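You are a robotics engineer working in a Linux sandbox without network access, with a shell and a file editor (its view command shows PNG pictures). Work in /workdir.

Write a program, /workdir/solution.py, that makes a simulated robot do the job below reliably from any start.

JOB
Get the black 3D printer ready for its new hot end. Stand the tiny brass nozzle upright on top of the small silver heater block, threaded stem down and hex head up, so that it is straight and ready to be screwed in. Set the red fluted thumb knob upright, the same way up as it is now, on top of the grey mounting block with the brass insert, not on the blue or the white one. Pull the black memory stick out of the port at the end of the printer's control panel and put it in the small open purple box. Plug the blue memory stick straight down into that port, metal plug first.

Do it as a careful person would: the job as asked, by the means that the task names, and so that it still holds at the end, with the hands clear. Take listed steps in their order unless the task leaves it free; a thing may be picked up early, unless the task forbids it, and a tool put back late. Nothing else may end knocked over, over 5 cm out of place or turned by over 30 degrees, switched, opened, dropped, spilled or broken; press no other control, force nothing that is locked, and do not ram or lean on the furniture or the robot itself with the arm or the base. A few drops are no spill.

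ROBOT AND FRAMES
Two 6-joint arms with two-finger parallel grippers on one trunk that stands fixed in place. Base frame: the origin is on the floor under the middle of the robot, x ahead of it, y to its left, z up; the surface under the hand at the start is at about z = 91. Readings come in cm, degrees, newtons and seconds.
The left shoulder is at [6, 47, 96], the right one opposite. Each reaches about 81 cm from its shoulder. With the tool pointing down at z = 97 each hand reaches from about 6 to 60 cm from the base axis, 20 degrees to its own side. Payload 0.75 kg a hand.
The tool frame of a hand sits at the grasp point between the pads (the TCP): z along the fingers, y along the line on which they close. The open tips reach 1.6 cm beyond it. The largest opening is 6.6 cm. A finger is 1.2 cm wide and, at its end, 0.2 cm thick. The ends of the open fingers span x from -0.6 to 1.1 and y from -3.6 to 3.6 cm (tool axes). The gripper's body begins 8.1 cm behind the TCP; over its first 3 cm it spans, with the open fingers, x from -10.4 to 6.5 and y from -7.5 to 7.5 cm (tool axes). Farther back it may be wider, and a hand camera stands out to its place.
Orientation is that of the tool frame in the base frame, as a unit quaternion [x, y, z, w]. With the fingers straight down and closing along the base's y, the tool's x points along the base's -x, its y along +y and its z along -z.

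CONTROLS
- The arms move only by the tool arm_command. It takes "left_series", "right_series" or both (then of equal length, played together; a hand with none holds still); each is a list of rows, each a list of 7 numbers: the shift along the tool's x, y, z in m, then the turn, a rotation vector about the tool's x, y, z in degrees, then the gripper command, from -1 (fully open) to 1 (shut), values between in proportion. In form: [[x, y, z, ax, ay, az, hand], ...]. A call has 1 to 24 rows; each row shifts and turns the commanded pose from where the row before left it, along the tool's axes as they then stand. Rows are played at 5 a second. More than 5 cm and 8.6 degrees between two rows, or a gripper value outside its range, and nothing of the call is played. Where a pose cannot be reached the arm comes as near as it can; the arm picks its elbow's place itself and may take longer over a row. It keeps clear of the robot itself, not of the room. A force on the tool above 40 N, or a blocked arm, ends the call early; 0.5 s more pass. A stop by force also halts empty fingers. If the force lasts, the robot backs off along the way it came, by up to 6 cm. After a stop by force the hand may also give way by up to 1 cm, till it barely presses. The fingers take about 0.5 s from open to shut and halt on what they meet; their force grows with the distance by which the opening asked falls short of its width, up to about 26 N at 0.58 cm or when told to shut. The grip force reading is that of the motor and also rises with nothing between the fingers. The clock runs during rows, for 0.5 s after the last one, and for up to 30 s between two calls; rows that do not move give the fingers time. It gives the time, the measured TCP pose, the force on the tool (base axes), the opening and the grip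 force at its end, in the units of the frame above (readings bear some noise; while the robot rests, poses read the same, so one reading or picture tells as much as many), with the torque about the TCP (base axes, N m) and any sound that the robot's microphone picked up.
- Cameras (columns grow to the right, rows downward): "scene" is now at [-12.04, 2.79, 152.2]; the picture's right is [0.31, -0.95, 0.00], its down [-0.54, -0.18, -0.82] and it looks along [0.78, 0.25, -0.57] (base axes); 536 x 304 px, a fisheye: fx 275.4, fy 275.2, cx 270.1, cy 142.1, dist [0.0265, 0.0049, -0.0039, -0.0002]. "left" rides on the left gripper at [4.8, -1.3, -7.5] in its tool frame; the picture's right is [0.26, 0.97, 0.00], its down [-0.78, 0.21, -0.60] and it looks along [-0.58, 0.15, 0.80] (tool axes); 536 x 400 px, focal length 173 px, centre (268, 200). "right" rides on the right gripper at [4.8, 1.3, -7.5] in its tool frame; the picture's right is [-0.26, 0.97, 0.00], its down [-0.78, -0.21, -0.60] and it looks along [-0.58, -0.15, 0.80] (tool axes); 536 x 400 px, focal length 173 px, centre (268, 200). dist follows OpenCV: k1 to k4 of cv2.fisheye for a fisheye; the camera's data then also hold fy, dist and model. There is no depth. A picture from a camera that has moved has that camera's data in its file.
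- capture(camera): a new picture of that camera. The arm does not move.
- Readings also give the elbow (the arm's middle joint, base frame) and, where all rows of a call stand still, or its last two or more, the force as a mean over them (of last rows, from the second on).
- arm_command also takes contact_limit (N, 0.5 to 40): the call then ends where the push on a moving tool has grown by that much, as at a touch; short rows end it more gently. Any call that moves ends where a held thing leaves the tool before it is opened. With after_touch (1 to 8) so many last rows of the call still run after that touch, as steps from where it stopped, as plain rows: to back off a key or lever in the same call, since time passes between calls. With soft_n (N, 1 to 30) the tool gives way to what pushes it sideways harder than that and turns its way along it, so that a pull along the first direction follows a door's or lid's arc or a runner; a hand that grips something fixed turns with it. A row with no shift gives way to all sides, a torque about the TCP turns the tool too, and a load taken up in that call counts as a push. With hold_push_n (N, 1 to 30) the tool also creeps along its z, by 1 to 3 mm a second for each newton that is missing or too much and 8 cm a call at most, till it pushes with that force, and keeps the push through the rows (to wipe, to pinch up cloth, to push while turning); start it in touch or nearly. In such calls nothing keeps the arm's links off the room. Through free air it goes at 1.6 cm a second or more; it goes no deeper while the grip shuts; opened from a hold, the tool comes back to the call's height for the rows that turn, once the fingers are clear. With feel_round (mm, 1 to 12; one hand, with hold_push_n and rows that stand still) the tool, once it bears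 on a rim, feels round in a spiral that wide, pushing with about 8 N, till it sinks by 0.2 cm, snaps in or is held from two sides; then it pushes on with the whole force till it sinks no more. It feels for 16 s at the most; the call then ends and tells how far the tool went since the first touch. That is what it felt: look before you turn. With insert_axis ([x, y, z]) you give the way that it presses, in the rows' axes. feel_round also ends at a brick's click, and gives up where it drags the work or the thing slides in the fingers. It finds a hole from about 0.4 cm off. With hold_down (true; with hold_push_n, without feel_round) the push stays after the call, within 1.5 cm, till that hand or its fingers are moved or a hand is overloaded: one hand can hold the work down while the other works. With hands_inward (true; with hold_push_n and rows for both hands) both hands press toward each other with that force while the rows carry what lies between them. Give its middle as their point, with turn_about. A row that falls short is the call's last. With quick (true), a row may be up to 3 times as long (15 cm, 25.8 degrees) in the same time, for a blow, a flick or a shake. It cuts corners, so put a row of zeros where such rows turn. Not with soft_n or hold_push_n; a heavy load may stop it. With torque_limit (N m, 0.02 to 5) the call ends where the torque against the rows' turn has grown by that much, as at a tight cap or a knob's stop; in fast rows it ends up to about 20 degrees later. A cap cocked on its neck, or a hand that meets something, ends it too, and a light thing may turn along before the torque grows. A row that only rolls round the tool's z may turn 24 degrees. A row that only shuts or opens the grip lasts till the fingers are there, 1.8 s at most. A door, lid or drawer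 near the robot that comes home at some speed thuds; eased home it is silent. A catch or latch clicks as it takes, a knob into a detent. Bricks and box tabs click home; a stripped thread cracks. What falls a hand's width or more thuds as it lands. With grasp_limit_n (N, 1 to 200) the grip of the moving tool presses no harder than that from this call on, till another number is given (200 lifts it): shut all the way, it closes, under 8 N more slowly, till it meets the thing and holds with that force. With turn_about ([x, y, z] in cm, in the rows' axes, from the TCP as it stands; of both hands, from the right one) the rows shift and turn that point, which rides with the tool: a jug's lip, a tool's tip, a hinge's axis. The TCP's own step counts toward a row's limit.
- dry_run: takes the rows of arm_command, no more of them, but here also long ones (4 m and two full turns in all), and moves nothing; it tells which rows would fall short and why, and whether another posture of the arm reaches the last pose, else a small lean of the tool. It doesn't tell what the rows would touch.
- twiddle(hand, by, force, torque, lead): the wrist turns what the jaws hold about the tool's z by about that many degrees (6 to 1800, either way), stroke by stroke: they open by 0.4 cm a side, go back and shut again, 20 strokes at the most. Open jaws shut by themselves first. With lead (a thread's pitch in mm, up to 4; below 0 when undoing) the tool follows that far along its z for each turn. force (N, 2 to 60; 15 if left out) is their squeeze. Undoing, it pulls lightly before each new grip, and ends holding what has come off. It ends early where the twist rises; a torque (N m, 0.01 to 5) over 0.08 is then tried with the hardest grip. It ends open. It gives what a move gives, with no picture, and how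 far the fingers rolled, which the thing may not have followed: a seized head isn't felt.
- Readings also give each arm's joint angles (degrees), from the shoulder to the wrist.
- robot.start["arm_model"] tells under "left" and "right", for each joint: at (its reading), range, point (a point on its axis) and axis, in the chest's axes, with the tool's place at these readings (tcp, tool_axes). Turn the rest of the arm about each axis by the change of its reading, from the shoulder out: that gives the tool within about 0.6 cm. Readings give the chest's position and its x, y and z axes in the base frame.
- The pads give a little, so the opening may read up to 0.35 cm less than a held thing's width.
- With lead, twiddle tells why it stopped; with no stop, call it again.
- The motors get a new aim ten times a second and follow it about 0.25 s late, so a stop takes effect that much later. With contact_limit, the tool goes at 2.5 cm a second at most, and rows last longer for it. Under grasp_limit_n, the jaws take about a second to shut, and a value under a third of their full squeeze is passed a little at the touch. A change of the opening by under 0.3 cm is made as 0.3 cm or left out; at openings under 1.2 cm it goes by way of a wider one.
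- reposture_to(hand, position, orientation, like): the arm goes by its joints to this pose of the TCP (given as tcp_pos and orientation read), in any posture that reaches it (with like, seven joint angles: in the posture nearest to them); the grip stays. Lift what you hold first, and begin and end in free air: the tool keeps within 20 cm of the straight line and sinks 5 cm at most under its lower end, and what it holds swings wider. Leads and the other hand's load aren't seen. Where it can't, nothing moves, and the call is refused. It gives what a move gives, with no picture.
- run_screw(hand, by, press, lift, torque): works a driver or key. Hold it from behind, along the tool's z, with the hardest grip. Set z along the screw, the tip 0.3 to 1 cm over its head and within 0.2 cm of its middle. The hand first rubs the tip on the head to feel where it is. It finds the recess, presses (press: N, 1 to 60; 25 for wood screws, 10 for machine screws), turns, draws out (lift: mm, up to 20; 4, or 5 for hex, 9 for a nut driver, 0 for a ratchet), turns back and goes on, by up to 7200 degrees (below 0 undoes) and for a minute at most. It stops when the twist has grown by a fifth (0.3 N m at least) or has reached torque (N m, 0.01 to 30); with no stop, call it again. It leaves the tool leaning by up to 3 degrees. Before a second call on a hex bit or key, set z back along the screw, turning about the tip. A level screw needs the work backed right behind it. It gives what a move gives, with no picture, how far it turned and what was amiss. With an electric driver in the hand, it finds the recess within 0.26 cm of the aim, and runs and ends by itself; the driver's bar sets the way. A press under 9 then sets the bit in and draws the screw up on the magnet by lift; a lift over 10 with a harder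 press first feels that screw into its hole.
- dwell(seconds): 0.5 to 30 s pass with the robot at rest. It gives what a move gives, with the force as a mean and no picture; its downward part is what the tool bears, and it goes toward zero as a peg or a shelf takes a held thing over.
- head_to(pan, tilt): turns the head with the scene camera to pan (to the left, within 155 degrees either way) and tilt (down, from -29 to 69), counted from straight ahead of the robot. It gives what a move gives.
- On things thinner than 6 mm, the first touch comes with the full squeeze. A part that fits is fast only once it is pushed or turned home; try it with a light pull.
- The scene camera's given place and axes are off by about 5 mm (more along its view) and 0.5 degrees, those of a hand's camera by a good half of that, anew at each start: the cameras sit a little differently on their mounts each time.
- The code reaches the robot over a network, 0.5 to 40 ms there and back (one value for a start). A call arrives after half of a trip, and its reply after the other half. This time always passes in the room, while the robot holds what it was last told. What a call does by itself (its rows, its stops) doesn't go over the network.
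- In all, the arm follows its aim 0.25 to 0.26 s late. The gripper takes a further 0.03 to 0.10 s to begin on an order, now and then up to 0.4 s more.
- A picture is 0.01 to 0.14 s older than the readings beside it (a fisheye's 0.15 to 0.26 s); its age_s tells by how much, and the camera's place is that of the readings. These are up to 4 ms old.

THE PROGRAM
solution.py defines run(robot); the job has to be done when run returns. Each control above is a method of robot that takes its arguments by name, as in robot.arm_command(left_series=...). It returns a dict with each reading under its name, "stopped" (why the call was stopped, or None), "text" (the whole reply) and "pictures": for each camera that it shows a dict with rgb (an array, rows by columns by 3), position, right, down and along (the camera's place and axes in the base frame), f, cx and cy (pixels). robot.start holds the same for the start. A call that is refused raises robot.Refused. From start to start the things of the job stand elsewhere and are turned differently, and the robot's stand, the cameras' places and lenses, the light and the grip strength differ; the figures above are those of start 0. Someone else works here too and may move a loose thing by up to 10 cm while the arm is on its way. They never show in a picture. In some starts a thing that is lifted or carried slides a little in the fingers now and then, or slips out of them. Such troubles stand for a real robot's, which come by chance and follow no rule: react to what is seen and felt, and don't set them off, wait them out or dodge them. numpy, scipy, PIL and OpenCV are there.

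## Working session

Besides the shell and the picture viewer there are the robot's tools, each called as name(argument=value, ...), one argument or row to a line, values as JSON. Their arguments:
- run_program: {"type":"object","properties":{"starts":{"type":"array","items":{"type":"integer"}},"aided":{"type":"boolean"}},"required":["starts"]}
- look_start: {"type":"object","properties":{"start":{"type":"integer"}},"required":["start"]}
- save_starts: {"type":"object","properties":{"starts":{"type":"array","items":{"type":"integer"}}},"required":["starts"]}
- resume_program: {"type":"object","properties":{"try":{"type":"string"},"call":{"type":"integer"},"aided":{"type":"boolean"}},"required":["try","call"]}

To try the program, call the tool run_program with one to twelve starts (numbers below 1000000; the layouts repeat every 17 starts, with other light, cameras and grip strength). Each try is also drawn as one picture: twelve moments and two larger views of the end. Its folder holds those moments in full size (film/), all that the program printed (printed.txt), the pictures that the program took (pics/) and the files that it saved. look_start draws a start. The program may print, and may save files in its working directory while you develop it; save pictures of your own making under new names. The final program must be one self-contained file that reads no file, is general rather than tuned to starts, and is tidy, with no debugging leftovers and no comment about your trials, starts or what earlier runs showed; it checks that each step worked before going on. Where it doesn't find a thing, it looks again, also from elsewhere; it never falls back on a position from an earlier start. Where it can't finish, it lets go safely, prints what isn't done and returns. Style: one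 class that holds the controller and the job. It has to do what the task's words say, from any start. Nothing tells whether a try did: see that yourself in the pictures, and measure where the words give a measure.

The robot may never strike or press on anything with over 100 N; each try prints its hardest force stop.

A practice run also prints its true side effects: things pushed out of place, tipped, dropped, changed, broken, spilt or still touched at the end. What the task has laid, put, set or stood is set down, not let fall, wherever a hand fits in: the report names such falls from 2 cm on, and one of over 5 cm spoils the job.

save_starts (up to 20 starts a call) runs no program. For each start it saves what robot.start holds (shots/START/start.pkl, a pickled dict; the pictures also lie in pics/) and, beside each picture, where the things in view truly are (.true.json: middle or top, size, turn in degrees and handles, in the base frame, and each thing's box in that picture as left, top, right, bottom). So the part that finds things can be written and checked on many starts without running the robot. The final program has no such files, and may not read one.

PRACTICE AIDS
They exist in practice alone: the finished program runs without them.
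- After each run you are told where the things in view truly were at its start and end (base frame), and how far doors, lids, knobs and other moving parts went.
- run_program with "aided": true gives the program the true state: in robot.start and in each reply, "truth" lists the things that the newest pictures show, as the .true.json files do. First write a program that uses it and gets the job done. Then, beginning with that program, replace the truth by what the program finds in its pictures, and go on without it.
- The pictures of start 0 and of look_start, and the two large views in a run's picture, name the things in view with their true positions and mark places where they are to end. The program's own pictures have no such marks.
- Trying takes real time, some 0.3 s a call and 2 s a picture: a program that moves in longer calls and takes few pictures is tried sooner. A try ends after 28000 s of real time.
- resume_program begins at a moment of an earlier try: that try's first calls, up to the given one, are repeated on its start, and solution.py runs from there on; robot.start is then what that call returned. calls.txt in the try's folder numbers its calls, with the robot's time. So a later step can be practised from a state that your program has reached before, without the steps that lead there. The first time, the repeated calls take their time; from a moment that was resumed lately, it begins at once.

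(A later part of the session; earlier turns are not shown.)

View /workdir/v/scenes0.png

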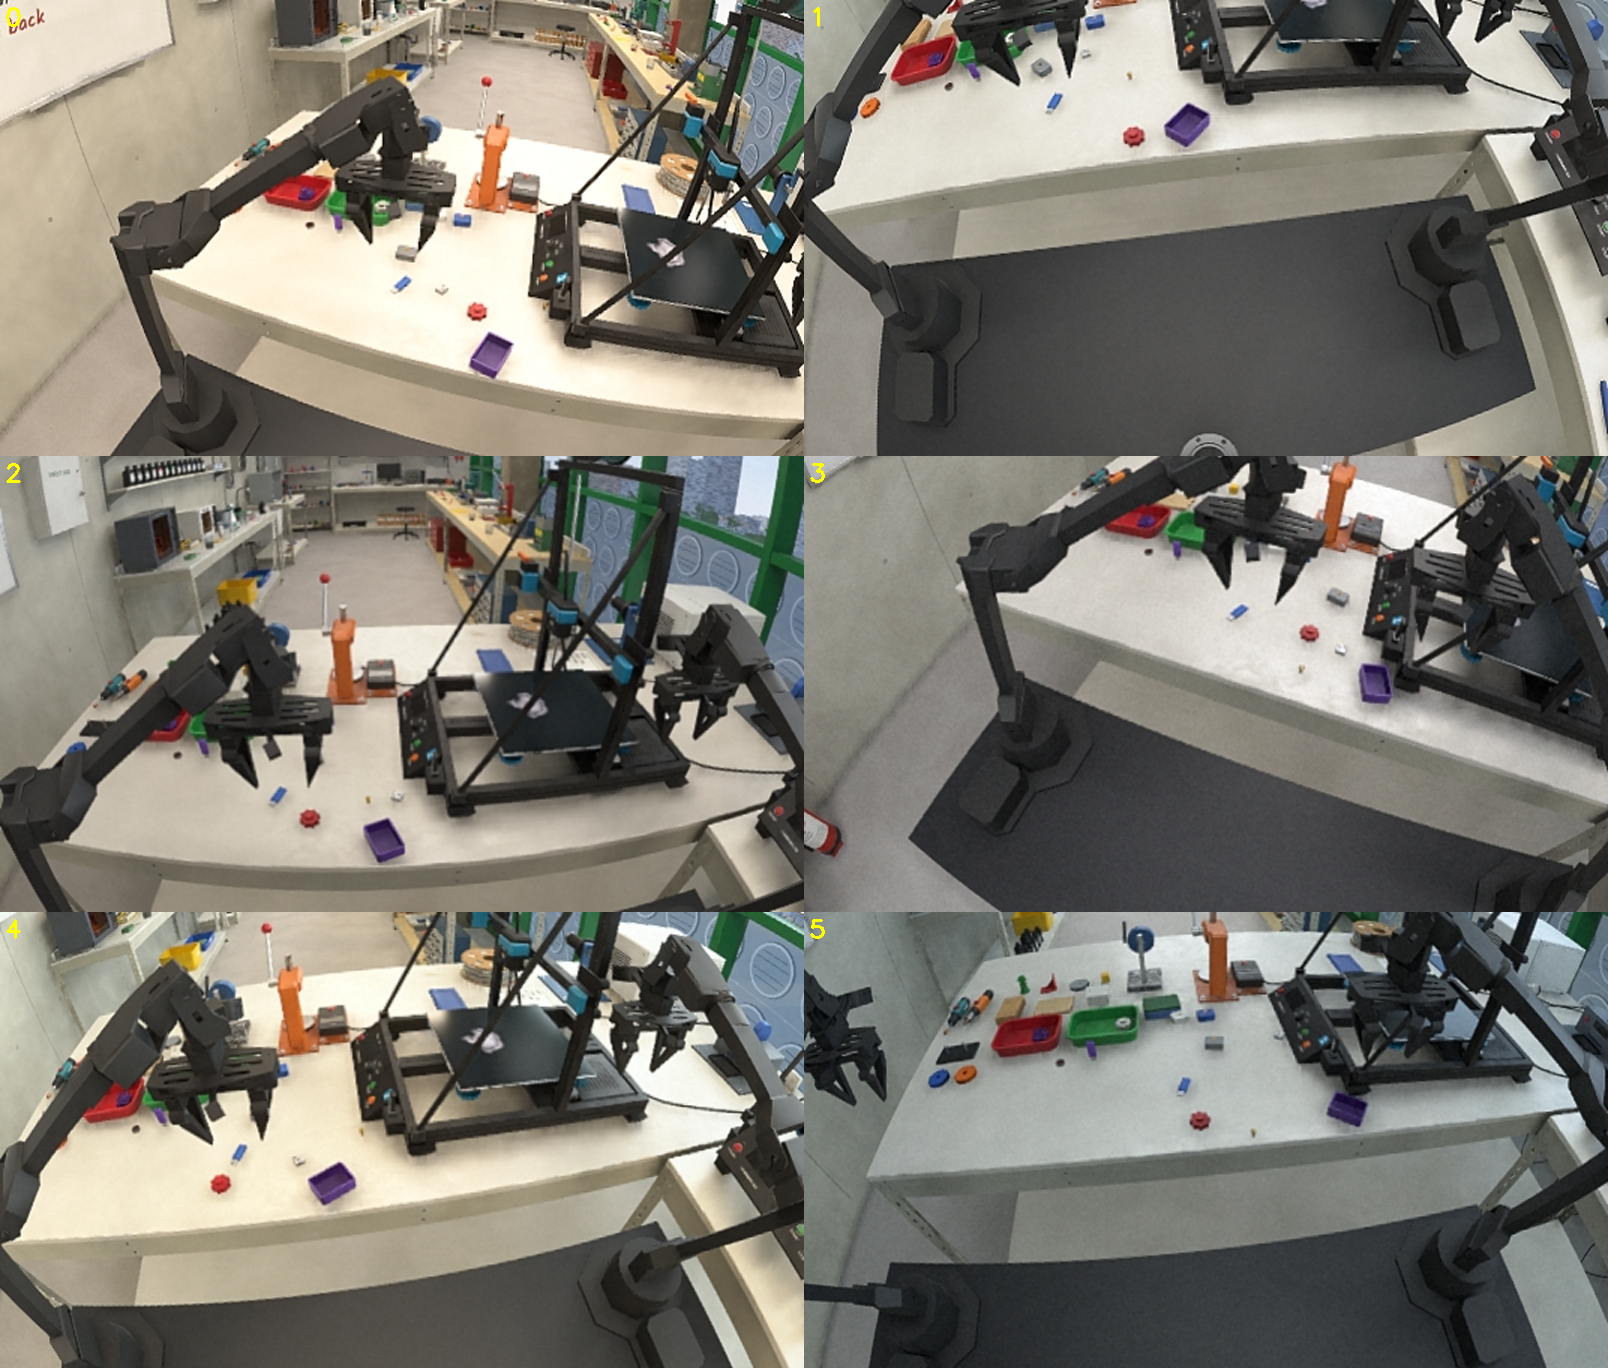

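View /workdir/v/scenes1.png

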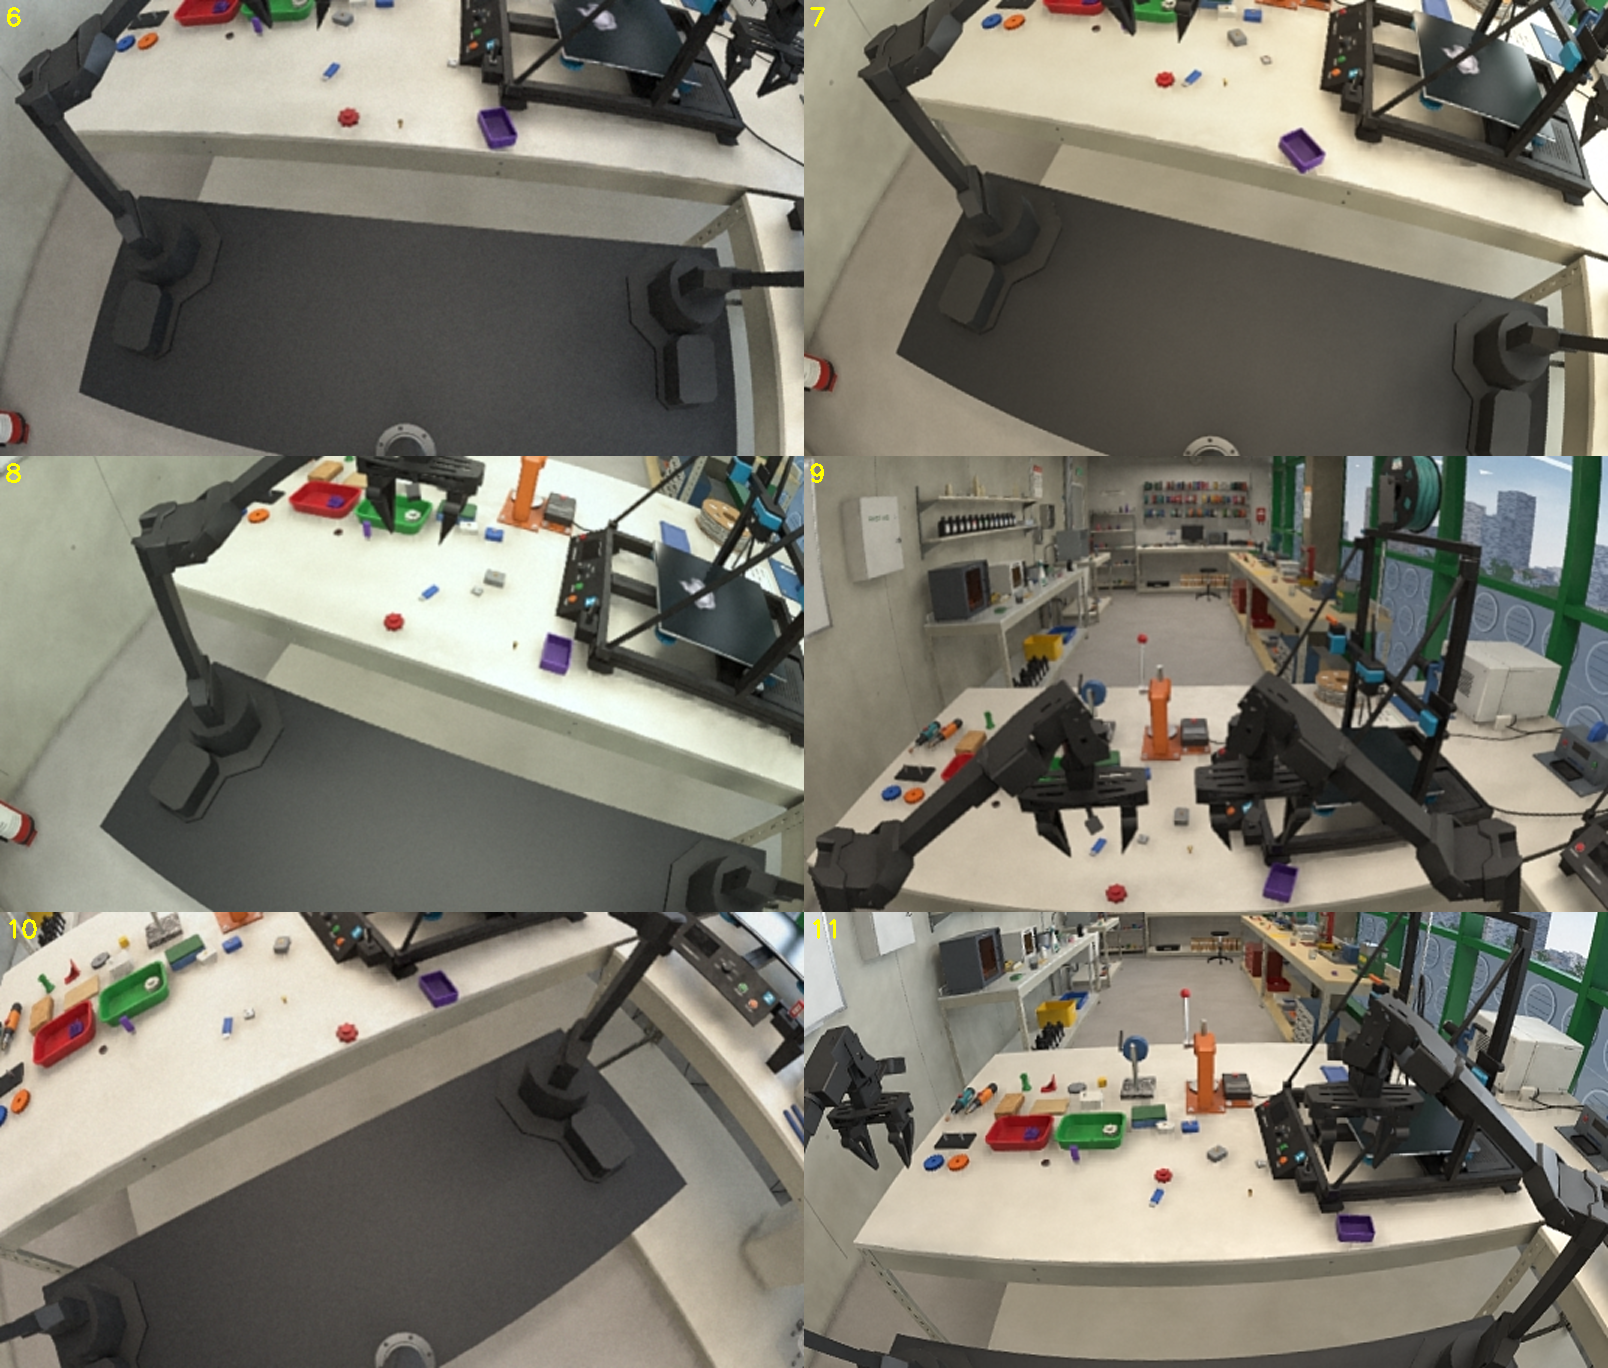

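View /workdir/v/scenes2.png

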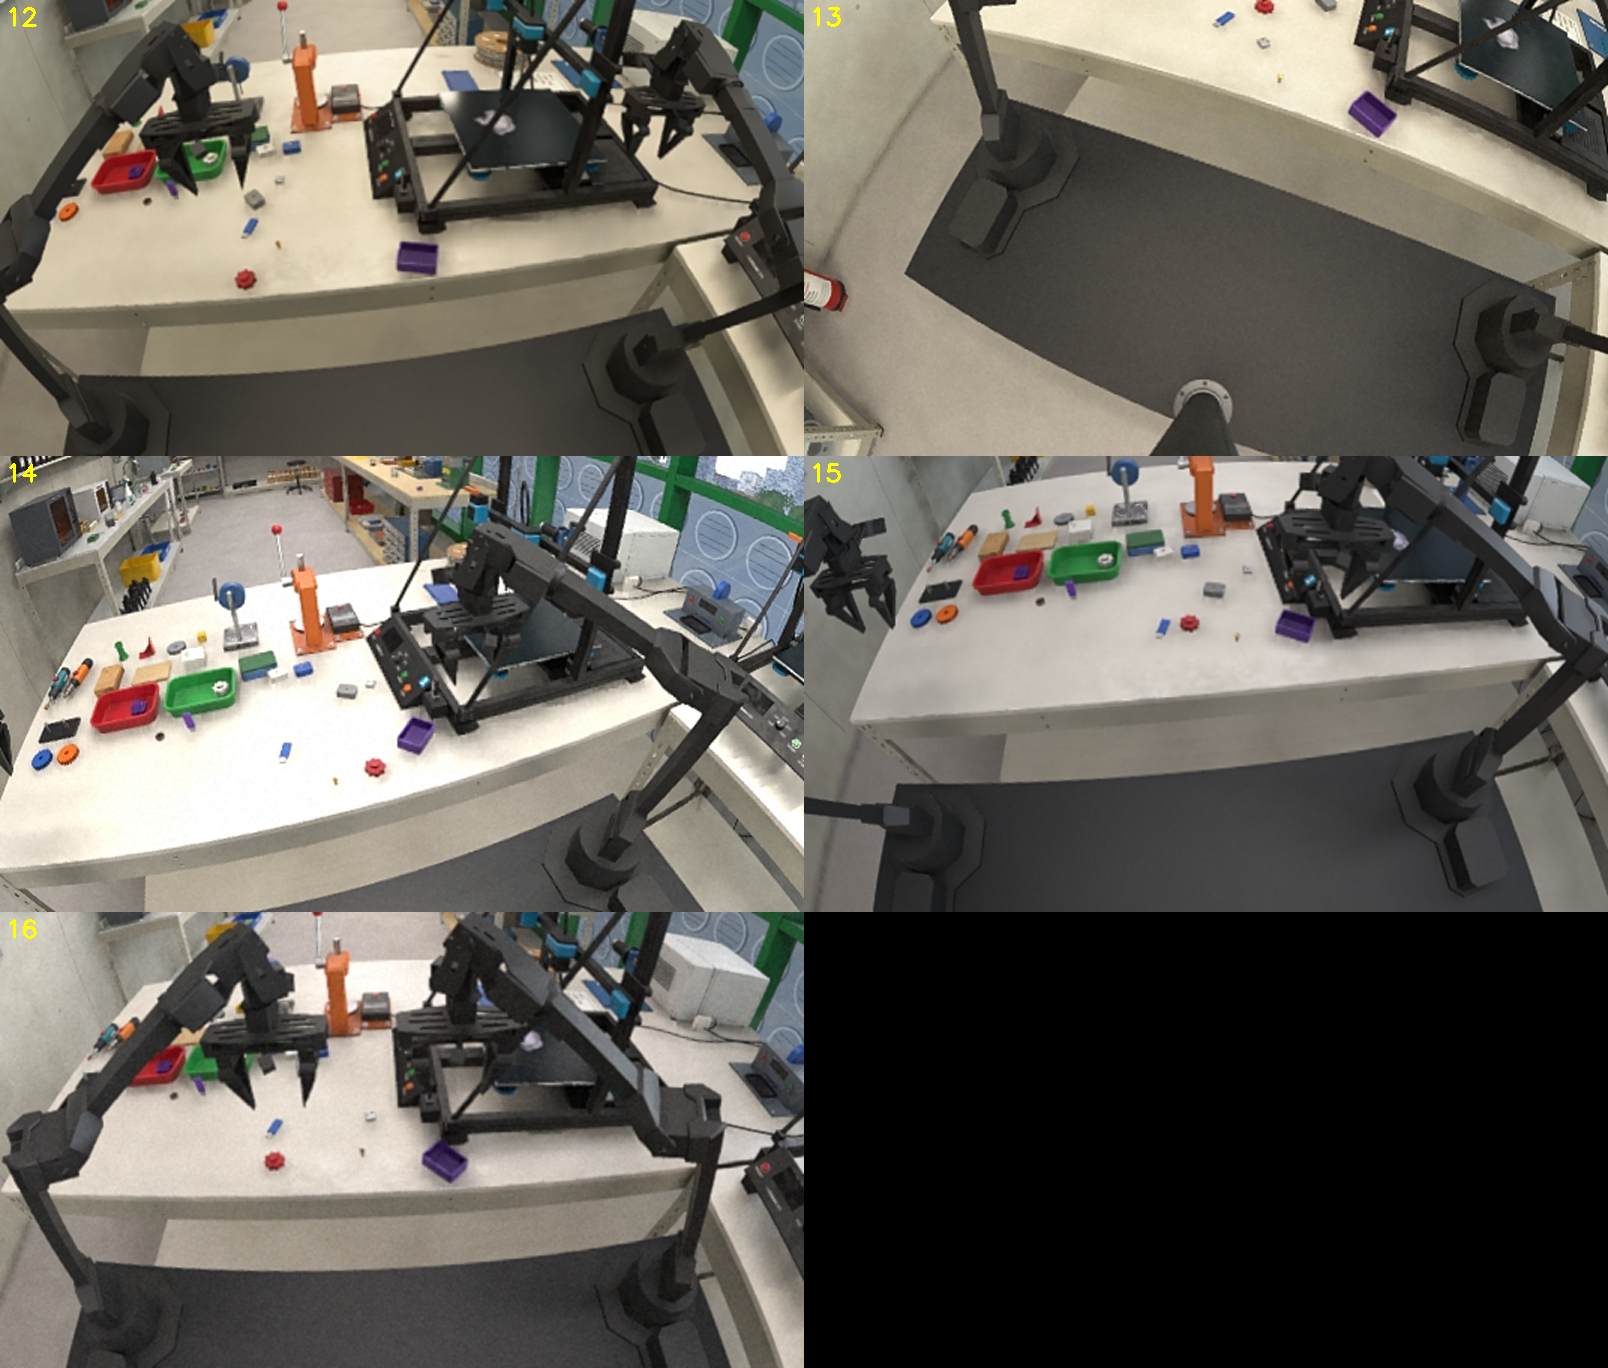

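```bash
cd /workdir; python3 - <<'E'
import json
for s in range(17):
    d={}
    for c in ('left','right','scene'):
        for x in json.load(open(f'shots/{s}/pics/000_{c}.true.json'))['things']: d[x['name']]=x
    p=d['printer one stick port']['top']
    print(s,p[:2],end=' ')
    for n in ['brass nozzle','heater block','red fluted knob','grey mounting block','purple project box']:
        if n in d: print(n.split()[0],[round(d[n]['centre'][i]-p[i],1) for i in (0,1)],end=' ')
    print([k for k in d if 'block' in k and 'grey' not in k and 'heater' not in k])
E
```

```text
0 [46.0, -9.6] brass [1.7, 2.2] heater [0.8, 23.4] red [-3.2, 15.3] grey [8.8, 33.5] purple [-13.2, 10.9] []
1 [46.0, -9.6] heater [13.7, 25.8] red [-12.3, 15.6] grey [10.8, 35.5] purple [-11.6, 5.8] []
2 [46.0, -9.6] heater [-0.9, 7.3] red [-6.3, 24.2] grey [10.9, 25.2] purple [-12.2, 10.2] []
3 [46.0, -9.6] brass [-10.4, 15.5] heater [-2.1, 9.3] red [-0.4, 16.3] grey [12.8, 12.9] purple [-8.5, 1.6] []
4 [46.0, -9.6] heater [-4.2, 19.1] red [-7.7, 34.6] grey [10.8, 27.9] purple [-11.5, 12.9] []
5 [51.0, -34.6] brass [-15.0, 19.8] heater [14.9, 7.6] red [-10.5, 29.3] grey [13.0, 23.5] purple [-11.6, -0.1] []
6 [46.0, -9.6] brass [-13.4, 16.0] heater [4.4, 7.3] red [-12.5, 25.6] grey [17.3, 32.7] purple [-12.6, -1.2] []
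7 [46.0, -9.6] heater [9.7, 18.1] red [-2.3, 36.8] grey [15.0, 25.7] purple [-13.7, 7.5] []
8 [46.0, -9.6] brass [-7.6, 12.0] heater [4.1, 22.6] red [-10.7, 35.0] grey [9.0, 20.1] purple [-6.8, 4.2] []
9 [51.0, -14.6] heater [1.9, 22.3] red [-12.8, 26.4] grey [8.6, 14.1] purple [-12.1, -4.1] []
10 [46.0, -29.6] heater [0.3, 26.7] red [-14.7, 12.1] grey [16.9, 13.9] purple [-13.8, -7.7] []
11 [51.0, -24.6] heater [9.7, 7.9] red [6.5, 30.4] grey [13.4, 17.9] purple [-12.8, -7.8] []
12 [46.0, -9.6] heater [13.6, 26.3] red [-13.5, 31.0] grey [7.4, 31.3] purple [-13.1, -0.6] []
13 [46.0, -9.6] heater [-3.9, 22.3] red [6.7, 25.4] grey [13.9, 13.8] purple [-12.6, -0.5] []
14 [46.0, -29.6] brass [-10.8, 23.5] heater [14.7, 9.8] red [-9.6, 15.7] grey [13.4, 15.6] purple [-4.9, 5.8] []
15 [46.0, -29.6] heater [16.7, 11.3] red [0.2, 26.2] grey [9.6, 20.0] purple [-3.5, 5.1] []
16 [46.0, -9.6] heater [1.6, 11.7] red [-9.4, 30.1] grey [18.4, 27.6] purple [-11.8, -1.9] []
```

```bash
cd /workdir; mkdir -p dev; cat > dev/base.py <<'E'
import numpy as np, cv2, pickle, time
from scipy.spatial.transform import Rotation as Rot

def unit(v):
    v=np.asarray(v,float); return v/np.linalg.norm(v)
def rotv(v): return Rot.from_rotvec(v).as_matrix()
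def rz(d): return rotv([0,0,np.radians(d)])
def tool_R(heading,lean,roll=0):
    """tool pointing down, leaning by lean toward heading; camera on the near (lower) side."""
    return rz(heading)@rotv([0,-np.radians(lean),0])@np.diag([-1.,1,-1])@rz(roll)

class X:
    def __init__(s,robot):
        s.r=robot; s.last=robot.start; s.log=[]
        s.cmd={h:s.pose(h) for h in('left','right')}
        s.g={'left':-1,'right':-1}
    def pose(s,h):
        return np.array(s.last[h+'_tcp_pos'],float),Rot.from_quat(s.last[h+'_orientation']).as_matrix()
    def call(s,name,**k):
        r=getattr(s.r,name)(**k)
        if 'left_tcp_pos' in r: s.last=r
        s.log.append((name,k,r,{h:(s.cmd[h][0].copy(),s.cmd[h][1].copy()) for h in s.cmd}))
        return r
    def move(s,h,p,R=None,g=None,step=3.,astep=7.,hold=0,**k):
        p0,R0=s.cmd[h]; p=np.array(p,float)
        if R is None: R=R0
        if g is not None: s.g[h]=g
        w=Rot.from_matrix(R0.T@R).as_rotvec()
        n=int(max(1,np.ceil(np.linalg.norm(p-p0)/step),np.ceil(np.degrees(np.linalg.norm(w))/astep)))
        rows=[];Rc=R0
        for i in range(n):
            rows.append([*(Rc.T@(p-p0)/n/100),*np.degrees(w/n),s.g[h]]); Rc=Rc@rotv(w/n)
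        rows+=[[0,0,0,0,0,0,s.g[h]]]*hold
        rows=[[float(x) for x in r] for r in rows]
        s.cmd[h]=(p,R)
        for i in range(0,len(rows),24):
            r=s.call('arm_command',**{h+'_series':rows[i:i+24]},**k)
            if r['stopped']: print('STOP',r['stopped']); break
        return r
    def show(s,h,tag=''):
        p,R=s.pose(h); pc,Rc=s.cmd[h]
        print(tag,'t=%.1f'%s.last['clock'],'cmd',pc.round(2),'err',(p-pc).round(2),'rot',np.degrees(Rot.from_matrix(R@Rc.T).as_rotvec()).round(2),'F',s.last[h+'_force'],'w',s.last[h+'_grip_width'],s.last[h+'_joint angles'])
    def save(s):
        pickle.dump((s.r.start,s.log),open('log.pkl','wb'))
E
cat > dev/e1.py <<'E'
def run(robot):
    x=X(robot)
    r=x.call('head_to',pan=0,tilt=45); print(r.keys(), r['text'], list(r.get('pictures',{})))
    h='left'
    r=x.move(h,x.cmd[h][0]); print(r['text'], list(r.get('pictures',{})))
    for i in range(3):
        x.move(h,x.cmd[h][0]); x.show(h,'zero')
    for i in range(6):
        x.move(h,x.cmd[h][0]+[0.1,0,0]); x.show(h,'x+')
    for i in range(6):
        x.move(h,x.cmd[h][0]+[-0.1,0,0]); x.show(h,'x-')
    for i in range(6):
        x.move(h,x.cmd[h][0]+[0,0,0.1]); x.show(h,'z+')
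    for i in range(6):
        x.move(h,x.cmd[h][0]+[0,0,-0.1]); x.show(h,'z-')
    for p,hd,ln in [((45,22,104),-20,0),((45,22,97),-20,0),((46.8,13.8,97),-40,10),((54.8,23.9,98),-25,10),((42.8,5.7,98),-45,10),((44,0,108),-55,35),((45,-4,105),-70,50),((46,-4,103),-90,55)]:
        x.move(h,p,tool_R(hd,ln)); x.show(h,'go')
        r=x.call('capture',camera='left')
    print(r.keys(),r['text'])
    x.call('capture',camera='scene')
    x.save()
E
cat dev/base.py dev/e1.py > solution.py
```

```text
(no output)
```

run_program(
  starts=[0],
  aided=true,
)

```text
start 0: the program ran to its end; ended at 33 s after 46 calls; force stops 0; side effects: none; picture: runs/002_start0/film.png
truly, at the start (base frame, cm): brass nozzle middle [47.7, -7.4, 92.0], turned -176.0 degrees; heater block middle [46.8, 13.8, 91.5], turned 157.0 degrees; red fluted knob middle [42.8, 5.7, 92.0], turned -165.0 degrees; grey mounting block middle [54.8, 23.9, 92.0], turned -87.0 degrees; black memory stick middle [46.0, -9.6, 99.1], turned -180.0 degrees; purple project box middle [32.8, 1.3, 92.3], turned -17.0 degrees; blue memory stick middle [45.4, 22.1, 91.4], turned 70.0 degrees; printer one stick port top [46.0, -9.6, 96.5], turned 180.0 degrees; printer one back right levelling wheel middle [48.2, -50.7, 98.0], turned to 0.0 degrees (shut -180.0, open 180.0); printer two power button middle [18.3, -72.1, 102.8], slid to -0.0 (shut 0.0, open 0.2); printer one print head middle [61.1, -36.9, 122.7], slid to 0.0 (shut -13.0, open 14.0); printer one front right levelling wheel middle [48.2, -25.3, 98.0], turned to 0.0 degrees (shut -180.0, open 180.0); printer one bed middle [61.0, -38.0, 100.1], slid to 0.0 (shut -9.0, open 7.0); printer one gantry middle [67.9, -39.0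, 123.1], slid to 16.0 (shut 0.0, open 36.0); blank memory stick middle [58.0, 42.0, 93.6], turned 90.0 degrees
truly, at the end (base frame, cm): brass nozzle middle [47.7, -7.4, 92.0], turned -176.0 degrees; heater block middle [46.8, 13.8, 91.5], turned 157.0 degrees; red fluted knob middle [42.8, 5.7, 92.0], turned -165.0 degrees; grey mounting block middle [54.8, 23.9, 92.0], turned -87.0 degrees; black memory stick middle [46.0, -9.6, 99.1], turned -180.0 degrees; purple project box middle [32.8, 1.3, 92.3], turned -17.0 degrees; blue memory stick middle [45.4, 22.1, 91.4], turned 70.0 degrees; printer one stick port top [46.0, -9.6, 96.5], turned 180.0 degrees; printer one stop button middle [53.5, -6.3, 94.1], slid to -0.0 (shut 0.0, open 0.2); printer one start button middle [57.5, -7.1, 94.7], slid to -0.0 (shut 0.0, open 0.2); printer one mode dial middle [63.0, -7.2, 95.5], turned to -0.0 degrees (shut 0.0, open 240.0); printer one front right levelling wheel middle [48.2, -25.3, 98.0], turned to 0.0 degrees (shut -180.0, open 180.0); printer one back right levelling wheel middle [48.2, -50.7, 98.0], turned to 0.0 degrees (shut -180.0, open 180.0); printer two power button middle [18.3, -72.1, 102.8], slid to -0.0 (shut 0.0, open 0.2); blue mounting block middle [71.0, 14.5, 92.0], turned 98.0 degrees; printer one print head middle [61.1, -36.9, 122.7], slid to 0.0 (shut -13.0, open 14.0)
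truly, parts that move: printer one back right levelling wheel turns from -180 (shut) to 180 (open) degrees: 0 at the start, 0 to 0 on the way, 0 at the end; printer two power button slides from 0 (shut) to 2 (open) mm: -0 at the start, -0 to -0 on the way, -0 at the end; printer one print head slides from -130 (shut) to 140 (open) mm: 0 at the start, 0 to 0 on the way, 0 at the end; printer one front right levelling wheel turns from -180 (shut) to 180 (open) degrees: 0 at the start, 0 to 0 on the way, 0 at the end; printer one bed slides from -90 (shut) to 70 (open) mm: 0 at the start, 0 to 0 on the way, 0 at the end; printer one gantry slides from 0 (shut) to 360 (open) mm: 160 at the start, 160 to 160 on the way, 160 at the end; printer one start button slides from 0 (shut) to 2 (open) mm: -0 at the start, -0 to -0 on the way, -0 at the end; printer one mode dial turns from 0 (shut) to 240 (open) degrees: -0 at the start, -0 to -0 on the way, -0 at the end
9.6, 8.4, 0.0, 57.7, 0.1, 114.5, 49.4]
z+ t=16.1 cmd [ 30.26  18.45 117.32] err [ 0.    0.02 -0.09] rot [-0.11  0.   -0.11] F [-7.8, 9.4, -12.0] w 6.59 [49.6, 8.4, 0.0, 57.2, 0.1, 114.9, 49.4]
z+ t=16.8 cmd [ 30.26  18.45 117.42] err [-0.01  0.06 -0.09] rot [-0.11  0.   -0.11] F [-8.3, 9.1, -13.3] w 6.59 [49.6, 8.4, 0.0, 56.9, 0.1, 115.1, 49.4]
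z- t=17.5 cmd [ 30.26  18.45 117.32] err [-0.01  0.06  0.02] rot [-0.11  0.   -0.11] F [-4.3, 5.3, -4.9] w 6.59 [49.6, 8.4, 0.0, 56.9, 0.1, 115.1, 49.4]
z- t=18.2 cmd [ 30.26  18.45 117.22] err [-0.01  0.05  0.12] rot [-0.11  0.   -0.11] F [2.1, -1.8, 4.1] w 6.59 [49.6, 8.4, 0.0, 56.9, 0.1, 115.1, 49.4]
z- t=18.9 cmd [ 30.26  18.45 117.12] err [0.   0.04 0.12] rot [-0.11  0.   -0.11] F [5.2, -5.9, 10.4] w 6.59 [49.6, 8.4, 0.0, 57.1, 0.1, 114.9, 49.4]
z- t=19.6 cmd [ 30.26  18.45 117.02] err [ 0.06 -0.04  0.12] rot [-0.11  0.   -0.11] F [5.0, -6.4, 10.0] w 6.59 [49.6, 8.4, 0.0, 57.3, 0.1, 114.7, 49.4]
z- t=20.3 cmd [ 30.26  18.45 116.92] err [ 0.05 -0.04  0.21] rot [-0.11  0.   -0.11] F [4.8, -4.8, 8.5] w 6.59 [49.6, 8.4, 0.0, 57.3, 0.1, 114.7, 49.4]
z- t=21.0 cmd [ 30.26  18.45 116.82] err [ 0.07 -0.02  0.09] rot [-0.    0.   -0.11] F [5.8, -7.6, 10.4] w 6.59 [49.6, 8.4, 0.0, 57.8, 0.1, 114.4, 49.4]
go t=22.9 cmd [ 45.  22. 104.] err [-0.29 -0.1   0.4 ] rot [-0.3   0.29  0.19] F [-13.2, 7.1, -4.3] w 6.59 [32.8, 21.0, 0.0, 64.3, 0.4, 94.9, 12.9]
go t=24.1 cmd [45. 22. 97.] err [ 0.07 -0.32  0.59] rot [-0.62 -0.24  0.08] F [1.5, -0.9, 5.8] w 6.59 [32.8, 21.8, 0.0, 76.0, 0.4, 81.7, 12.8]
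go t=25.4 cmd [46.8 13.8 97. ] err [0.15 0.19 0.12] rot [-0.16  0.43  0.55] F [-14.4, 12.0, -3.3] w 6.59 [38.7, 28.0, 0.0, 67.4, 0.6, 74.9, -0.9]
go t=26.9 cmd [54.8 23.9 98. ] err [ 0.   -0.16  0.3 ] rot [-0.27  0.3  -0.43] F [-19.2, 8.5, -6.2] w 6.59 [25.3, 31.2, 0.0, 60.0, 0.4, 78.9, 0.0]
go t=29.1 cmd [42.8  5.7 98. ] err [0.26 0.01 0.19] rot [-0.31  0.08  0.13] F [-16.4, 17.1, -6.7] w 6.59 [48.2, 34.6, 0.0, 54.3, -0.3, 81.0, 3.4]
go t=30.4 cmd [ 44.   0. 108.] err [ 0.15 -0.08 -2.35] rot [2.44 1.84 0.35] F [4.1, -2.9, -5.0] w 6.59 [50.2, 30.3, 0.0, 52.5, 2.8, 65.3, -4.8]
go t=31.8 cmd [ 45.  -4. 105.] err [-0.2  -0.36  0.06] rot [ 0.54  0.24 -0.02] F [5.9, -7.7, 6.1] w 6.59 [47.8, 29.8, 0.0, 62.1, 24.6, 43.6, -33.3]
go t=32.9 cmd [ 46.  -4. 103.] err [-0.28  0.11  0.18] rot [ 0.09 -0.1   0.51] F [-17.8, 14.2, -4.5] w 6.59 [41.1, 36.4, 0.0, 57.3, 48.5, 54.5, -66.4]
dict_keys(['stopped', 'text', 'taken', 'truth', 'pictures']) taken
```

```bash
cd /workdir; ls runs/002_start0 runs/002_start0/*/ | head -80; head -c 5000 runs/002_start0/printed.txt
```

```text
runs/002_start0:
calls.txt
film
film.png
log.pkl
pics
printed.txt
solution.py

runs/002_start0/film/:
00_0s.png
01_5s.png
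02_5s.png
03_11s.png
04_17s.png
05_17s.png
06_23s.png
07_23s.png
08_29s.png
09_33s.png
10_33s.png
11_33s.png

runs/002_start0/pics/:
000_left.json
000_left.png
000_right.json
000_right.png
000_scene.json
000_scene.png
035_left.json
035_left.png
037_left.json
037_left.png
039_left.json
039_left.png
041_left.json
041_left.png
044_left.json
044_left.png
046_left.json
046_left.png
048_left.json
048_left.png
050_left.json
050_left.png
051_scene.json
051_scene.png
dict_keys(['stopped', 'text', 'clock', 'left_tcp_pos', 'left_orientation', 'left_force', 'left_torque', 'left_grip_width', 'left_finger_force', 'left_joint angles', 'left_elbow', 'right_tcp_pos', 'right_orientation', 'right_force', 'right_torque', 'right_grip_width', 'right_finger_force', 'right_joint angles', 'right_elbow', 'chest position', 'chest axes', 'head pan, tilt', 'truth', 'pictures']) clock: 1.2
left_tcp_pos: [30.26, 18.45, 116.81]
left_orientation: [0.001, 1.0, 0.004, -0.003]
left_force: [3.6, -4.4, 7.3]
left_torque: [0.18, 0.23, -0.01]
left_grip_width: 6.59
left_finger_force: 0.1
left_joint angles: [49.6, 8.2, 0.0, 58.4, 0.1, 114.0, 49.5]
left_elbow: [12.61, 39.31, 124.81]
right_tcp_pos: [30.02, -47.0, 115.83]
right_orientation: [0.001, 1.0, 0.001, -0.004]
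right_force: [-1.2, 1.7, -1.1]
right_torque: [-0.1, -0.34, -0.06]
right_grip_width: 6.59
right_finger_force: 0.1
right_joint angles: [-0.1, -19.3, 0.0, 90.7, 0.1, 109.0, 0.1]
right_elbow: [1.69, -47.0, 126.3]
chest position: [-0.0, -0.01, 96.0]
chest axes: [[1.0, 0.0, 0.0], [0.0, 1.0, 0.0], [0.0, 0.0, 1.0]]
head pan, tilt: [0.1, 45.0] []
clock: 1.9
left_tcp_pos: [30.26, 18.45, 116.8]
left_orientation: [0.001, 1.0, 0.004, -0.003]
left_force: [4.1, -4.1, 5.6]
left_mean force: [4.05, -4.07, 6.05]
left_torque: [0.14, 0.22, -0.01]
left_grip_width: 6.59
left_finger_force: 0.1
left_joint angles: [49.6, 8.2, 0.0, 58.4, 0.1, 114.0, 49.5]
left_elbow: [12.61, 39.31, 124.81]
right_tcp_pos: [30.02, -47.01, 115.83]
right_orientation: [0.002, 1.0, 0.001, -0.004]
right_force: [-0.9, 1.2, -2.2]
right_mean force: [-1.17, 0.86, -2.1]
right_torque: [-0.11, -0.34, -0.04]
right_grip_width: 6.59
right_finger_force: 0.0
right_joint angles: [-0.1, -19.3, 0.0, 90.7, 0.1, 109.0, 0.1]
right_elbow: [1.69, -47.0, 126.3]
left joints allow a turn about the tool's z of: [220.0, -120.0]
chest position: [-0.0, -0.01, 96.0]
chest axes: [[1.0, 0.0, 0.0], [0.0, 1.0, 0.0], [0.0, 0.0, 1.0]]
head pan, tilt: [0.1, 45.0] []
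zero t=2.6 cmd [ 30.26  18.45 116.82] err [-0.01  0.   -0.02] rot [0. 0. 0.] F [3.9, -4.1, 5.3] w 6.59 [49.6, 8.2, 0.0, 58.4, 0.1, 114.0, 49.5]
zero t=3.4 cmd [ 30.26  18.45 116.82] err [-0.01  0.   -0.03] rot [0. 0. 0.] F [3.2, -3.1, 5.1] w 6.59 [49.6, 8.2, 0.0, 58.4, 0.1, 114.0, 49.5]
zero t=4.1 cmd [ 30.26  18.45 116.82] err [-0.01  0.   -0.03] rot [0. 0. 0.] F [3.4, -3.5, 4.4] w 6.59 [49.6, 8.2, 0.0, 58.4, 0.1, 114.0, 49.5]
x+ t=4.8 cmd [ 30.36  18.45 116.82] err [-0.11  0.   -0.04] rot [0. 0. 0.] F [2.3, -2.4, 4.9] w 6.59 [49.6, 8.2, 0.0, 58.4, 0.1, 114.0, 49.5]
x+ t=5.5 cmd [ 30.46  18.45 116.82] err [-0.21  0.   -0.04] rot [0. 0. 0.] F [1.2, -3.1, 2.5] w 6.59 [49.6, 8.2, 0.0, 58.4, 0.1, 114.0, 49.5]
x+ t=6.2 cmd [ 30.56  18.45 116.82] err [-0.27  0.03 -0.05] rot [-0.    0.   -0.11] F [-1.6, 2.2, -1.5] w 6.59 [49.5, 8.2, 0.0, 58.4, 0.1, 114.0, 49.4]
x+ t=6.9 cmd [ 30.66  18.45 116.82] err [-0.31  0.05 -0.04] rot [-0.    0.   -0.11] F [-4.4, 3.5, -3.8] w 6.59 [49.5, 8.2, 0.0, 58.4, 0.1, 114.0, 49.3]
x+ t=7.6 cmd [ 30.76  18.45 116.82] err [-0.23  0.04  0.28] rot [-0.46 -0.34  0.  ] F [-11.0, 12.2, -14.6] w 6.59 [49.2, 8.3, 0.0, 57.7, 0.1, 114.1, 49.1]
x+ t=8.3 cmd [ 30.86  18.45 116.82] err [-0.2   0.06  0.29] rot [-0.46 -0.34  0.  ] F [-12.3, 11.6, -14.6] w 6.59 [49.1, 8.4, 0.0, 57.4, 0.1, 114.2, 49.0]
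x- t=9.0 cmd [ 30.76  18.45 116.82] err [-0.09  0.07  0.3 ] rot [-0.57 -0.34  0.  ] F [-6.8, 7.7, -10.2] w 6.59 [49.1, 8.4, 0.0, 57.4, 0.1, 114.2, 49.0]
x- t=9.7 cmd [ 30.66  18.45 116.82] err [0.01 0.07 0.29] rot [-0.46 -0.34  0.  ] F [1.8, -1.5, 6.0] w 6.59 [49.1, 8.4, 0.0, 57.4, 0.1, 114.2, 49.0]
x- t=10.4 cmd [ 30.56  18.45 116.82] err [0.05 0.1  0.2 ] rot [-0.34 -0.23  0.  ] F [4.0, -4.5, 8.5] w 6.59 [49.1, 8.4, 0.0, 57.6, 0.1, 114.2, 49.0]
x- t=11.1 cmd [ 30.46  18.45 116.82] err [0.09 0.07 0.05] rot [-0.11  0.    0.  ] F [6.0, -6.6, 9.6] w 6.59 [49.2, 8.4, 0.0, 57.9, 0.1, 114.2, 49.0]
x- t=11.8 cmd [ 30.36  18.45 116.82] err [0.14 0.01 0.05] rot [-0.11  0.   -0.11] F [5.3, -4.3, 6.3] w 6.59 [49.3, 8.4, 0.0, 57.9, 0.1, 114.2, 49.1]
x- t=12.6 cmd [ 30.26  18.45 116.82] err [ 0.13  0.03 -0.13] rot [ 0.11  0.23 -0.11] F [8.5, -8.8, 10.9] w 6.59 [49.4, 8.4, 0.0, 58.3, 0.1, 114.1, 49.2]
z+ t=13.3 cmd [ 30.26  18.45 116.92] err [ 0.08 -0.05 -0.23] rot [ 0.11  0.23 -0.11] F [-2.2, 4.4, -6.9] w 6.59 [49.6, 8.4, 0.0, 58.3, 0.1, 114.1, 49.4]
z+ t=14.0 cmd [ 30.26  18.45 117.02] err [ 0.08 -0.05 -0.32] rot [ 0.11  0.23 -0.11] F [-2.3, 3.0, -6.2] w 6.59 [49.6, 8.4, 0.0, 58.3, 0.1, 114.2, 49.4]
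z+ t=14.7 cmd [ 30.26  18.45 117.12] err [ 0.07 -0.02 -0.34] rot [-0.    0.12 -0.11] F [-5.5, 8.2, -11.6] w 6.59 [49.6, 8.4, 0.0, 58.1, 0.1, 114.3, 49.4]
z+ t=15.4 cmd [ 30.26  18.45 117.22] err [ 0.04  0.   -0.26] rot [-0.11  0.   -0.11] F [-6.0, 8.2, -11.8] w 6.59 [49.6, 8.4, 0.0, 57.7, 0.1, 114.5, 49.4]
z+ t=16.1 cmd [ 30.26  18.45 117.32] err [ 0.    0.02 -0.09] rot [-0.11  0.   -0.11] F [-7.8, 9.4, -12.0] w 6.59 [49.6, 8.4, 0.0, 57.2, 0.1, 114.9, 49.4]
z+ t=16.8 cmd [ 30.2
```

View /workdir/runs/002_start0/film.png

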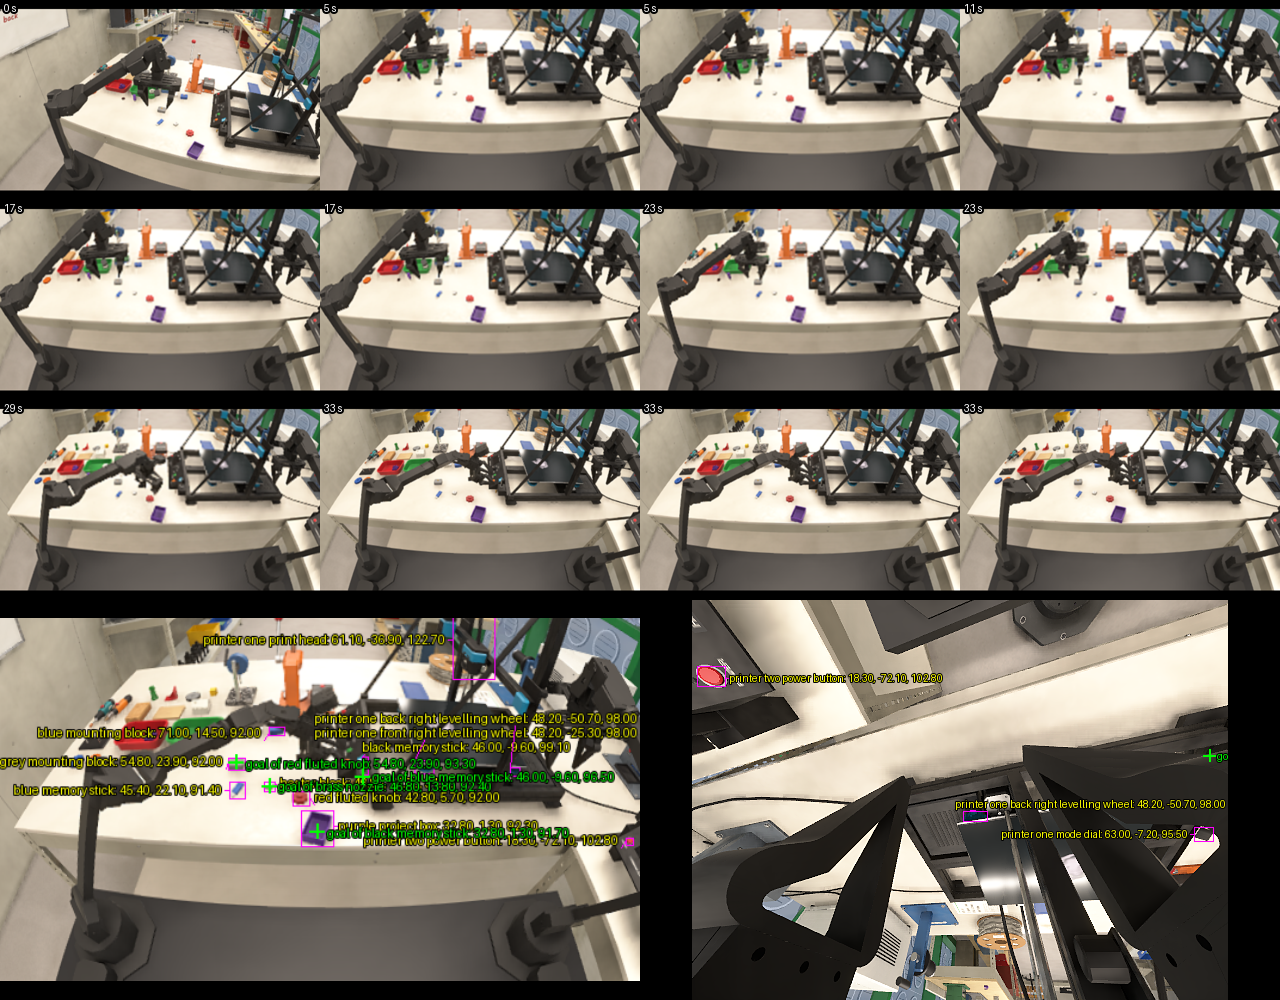

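```bash
cd /workdir; cat > dev/mont.py <<'E'
import sys,cv2,numpy as np,glob,os
def mont(files,out,cols=2,scale=1.5,crop=None):
    ims=[]
    for f in files:
        a=cv2.imread(f) if isinstance(f,str) else f
        if crop: a=a[crop[1]:crop[3],crop[0]:crop[2]]
        a=cv2.resize(a,None,fx=scale,fy=scale,interpolation=cv2.INTER_CUBIC)
        if isinstance(f,str): cv2.putText(a,os.path.basename(f)[:-4],(3,14),0,0.5,(0,255,255),1)
        ims.append(a)
    H=max(a.shape[0] for a in ims);W=max(a.shape[1] for a in ims)
    ims=[cv2.copyMakeBorder(a,0,H-a.shape[0]+2,0,W-a.shape[1]+2,cv2.BORDER_CONSTANT) for a in ims]
    while len(ims)%cols: ims.append(ims[0]*0)
    cv2.imwrite(out,np.vstack([np.hstack(ims[i:i+cols]) for i in range(0,len(ims),cols)]))
if __name__=='__main__':
    # dir cols scale crop|- ids...
    d,cols,scale,crop=sys.argv[1:5]
    fs=[]
    for i in sys.argv[5:]:
        fs+=sorted(glob.glob(f'{d}/pics/{i}*.png'))
    mont(fs,'/workdir/v/m.png',int(cols),float(scale),None if crop=='-' else [int(x) for x in crop.split(',')])
E
python3 dev/mont.py runs/002_start0 2 1.4 - 037 039 041 044 048 050
```

```text
(no output)
```

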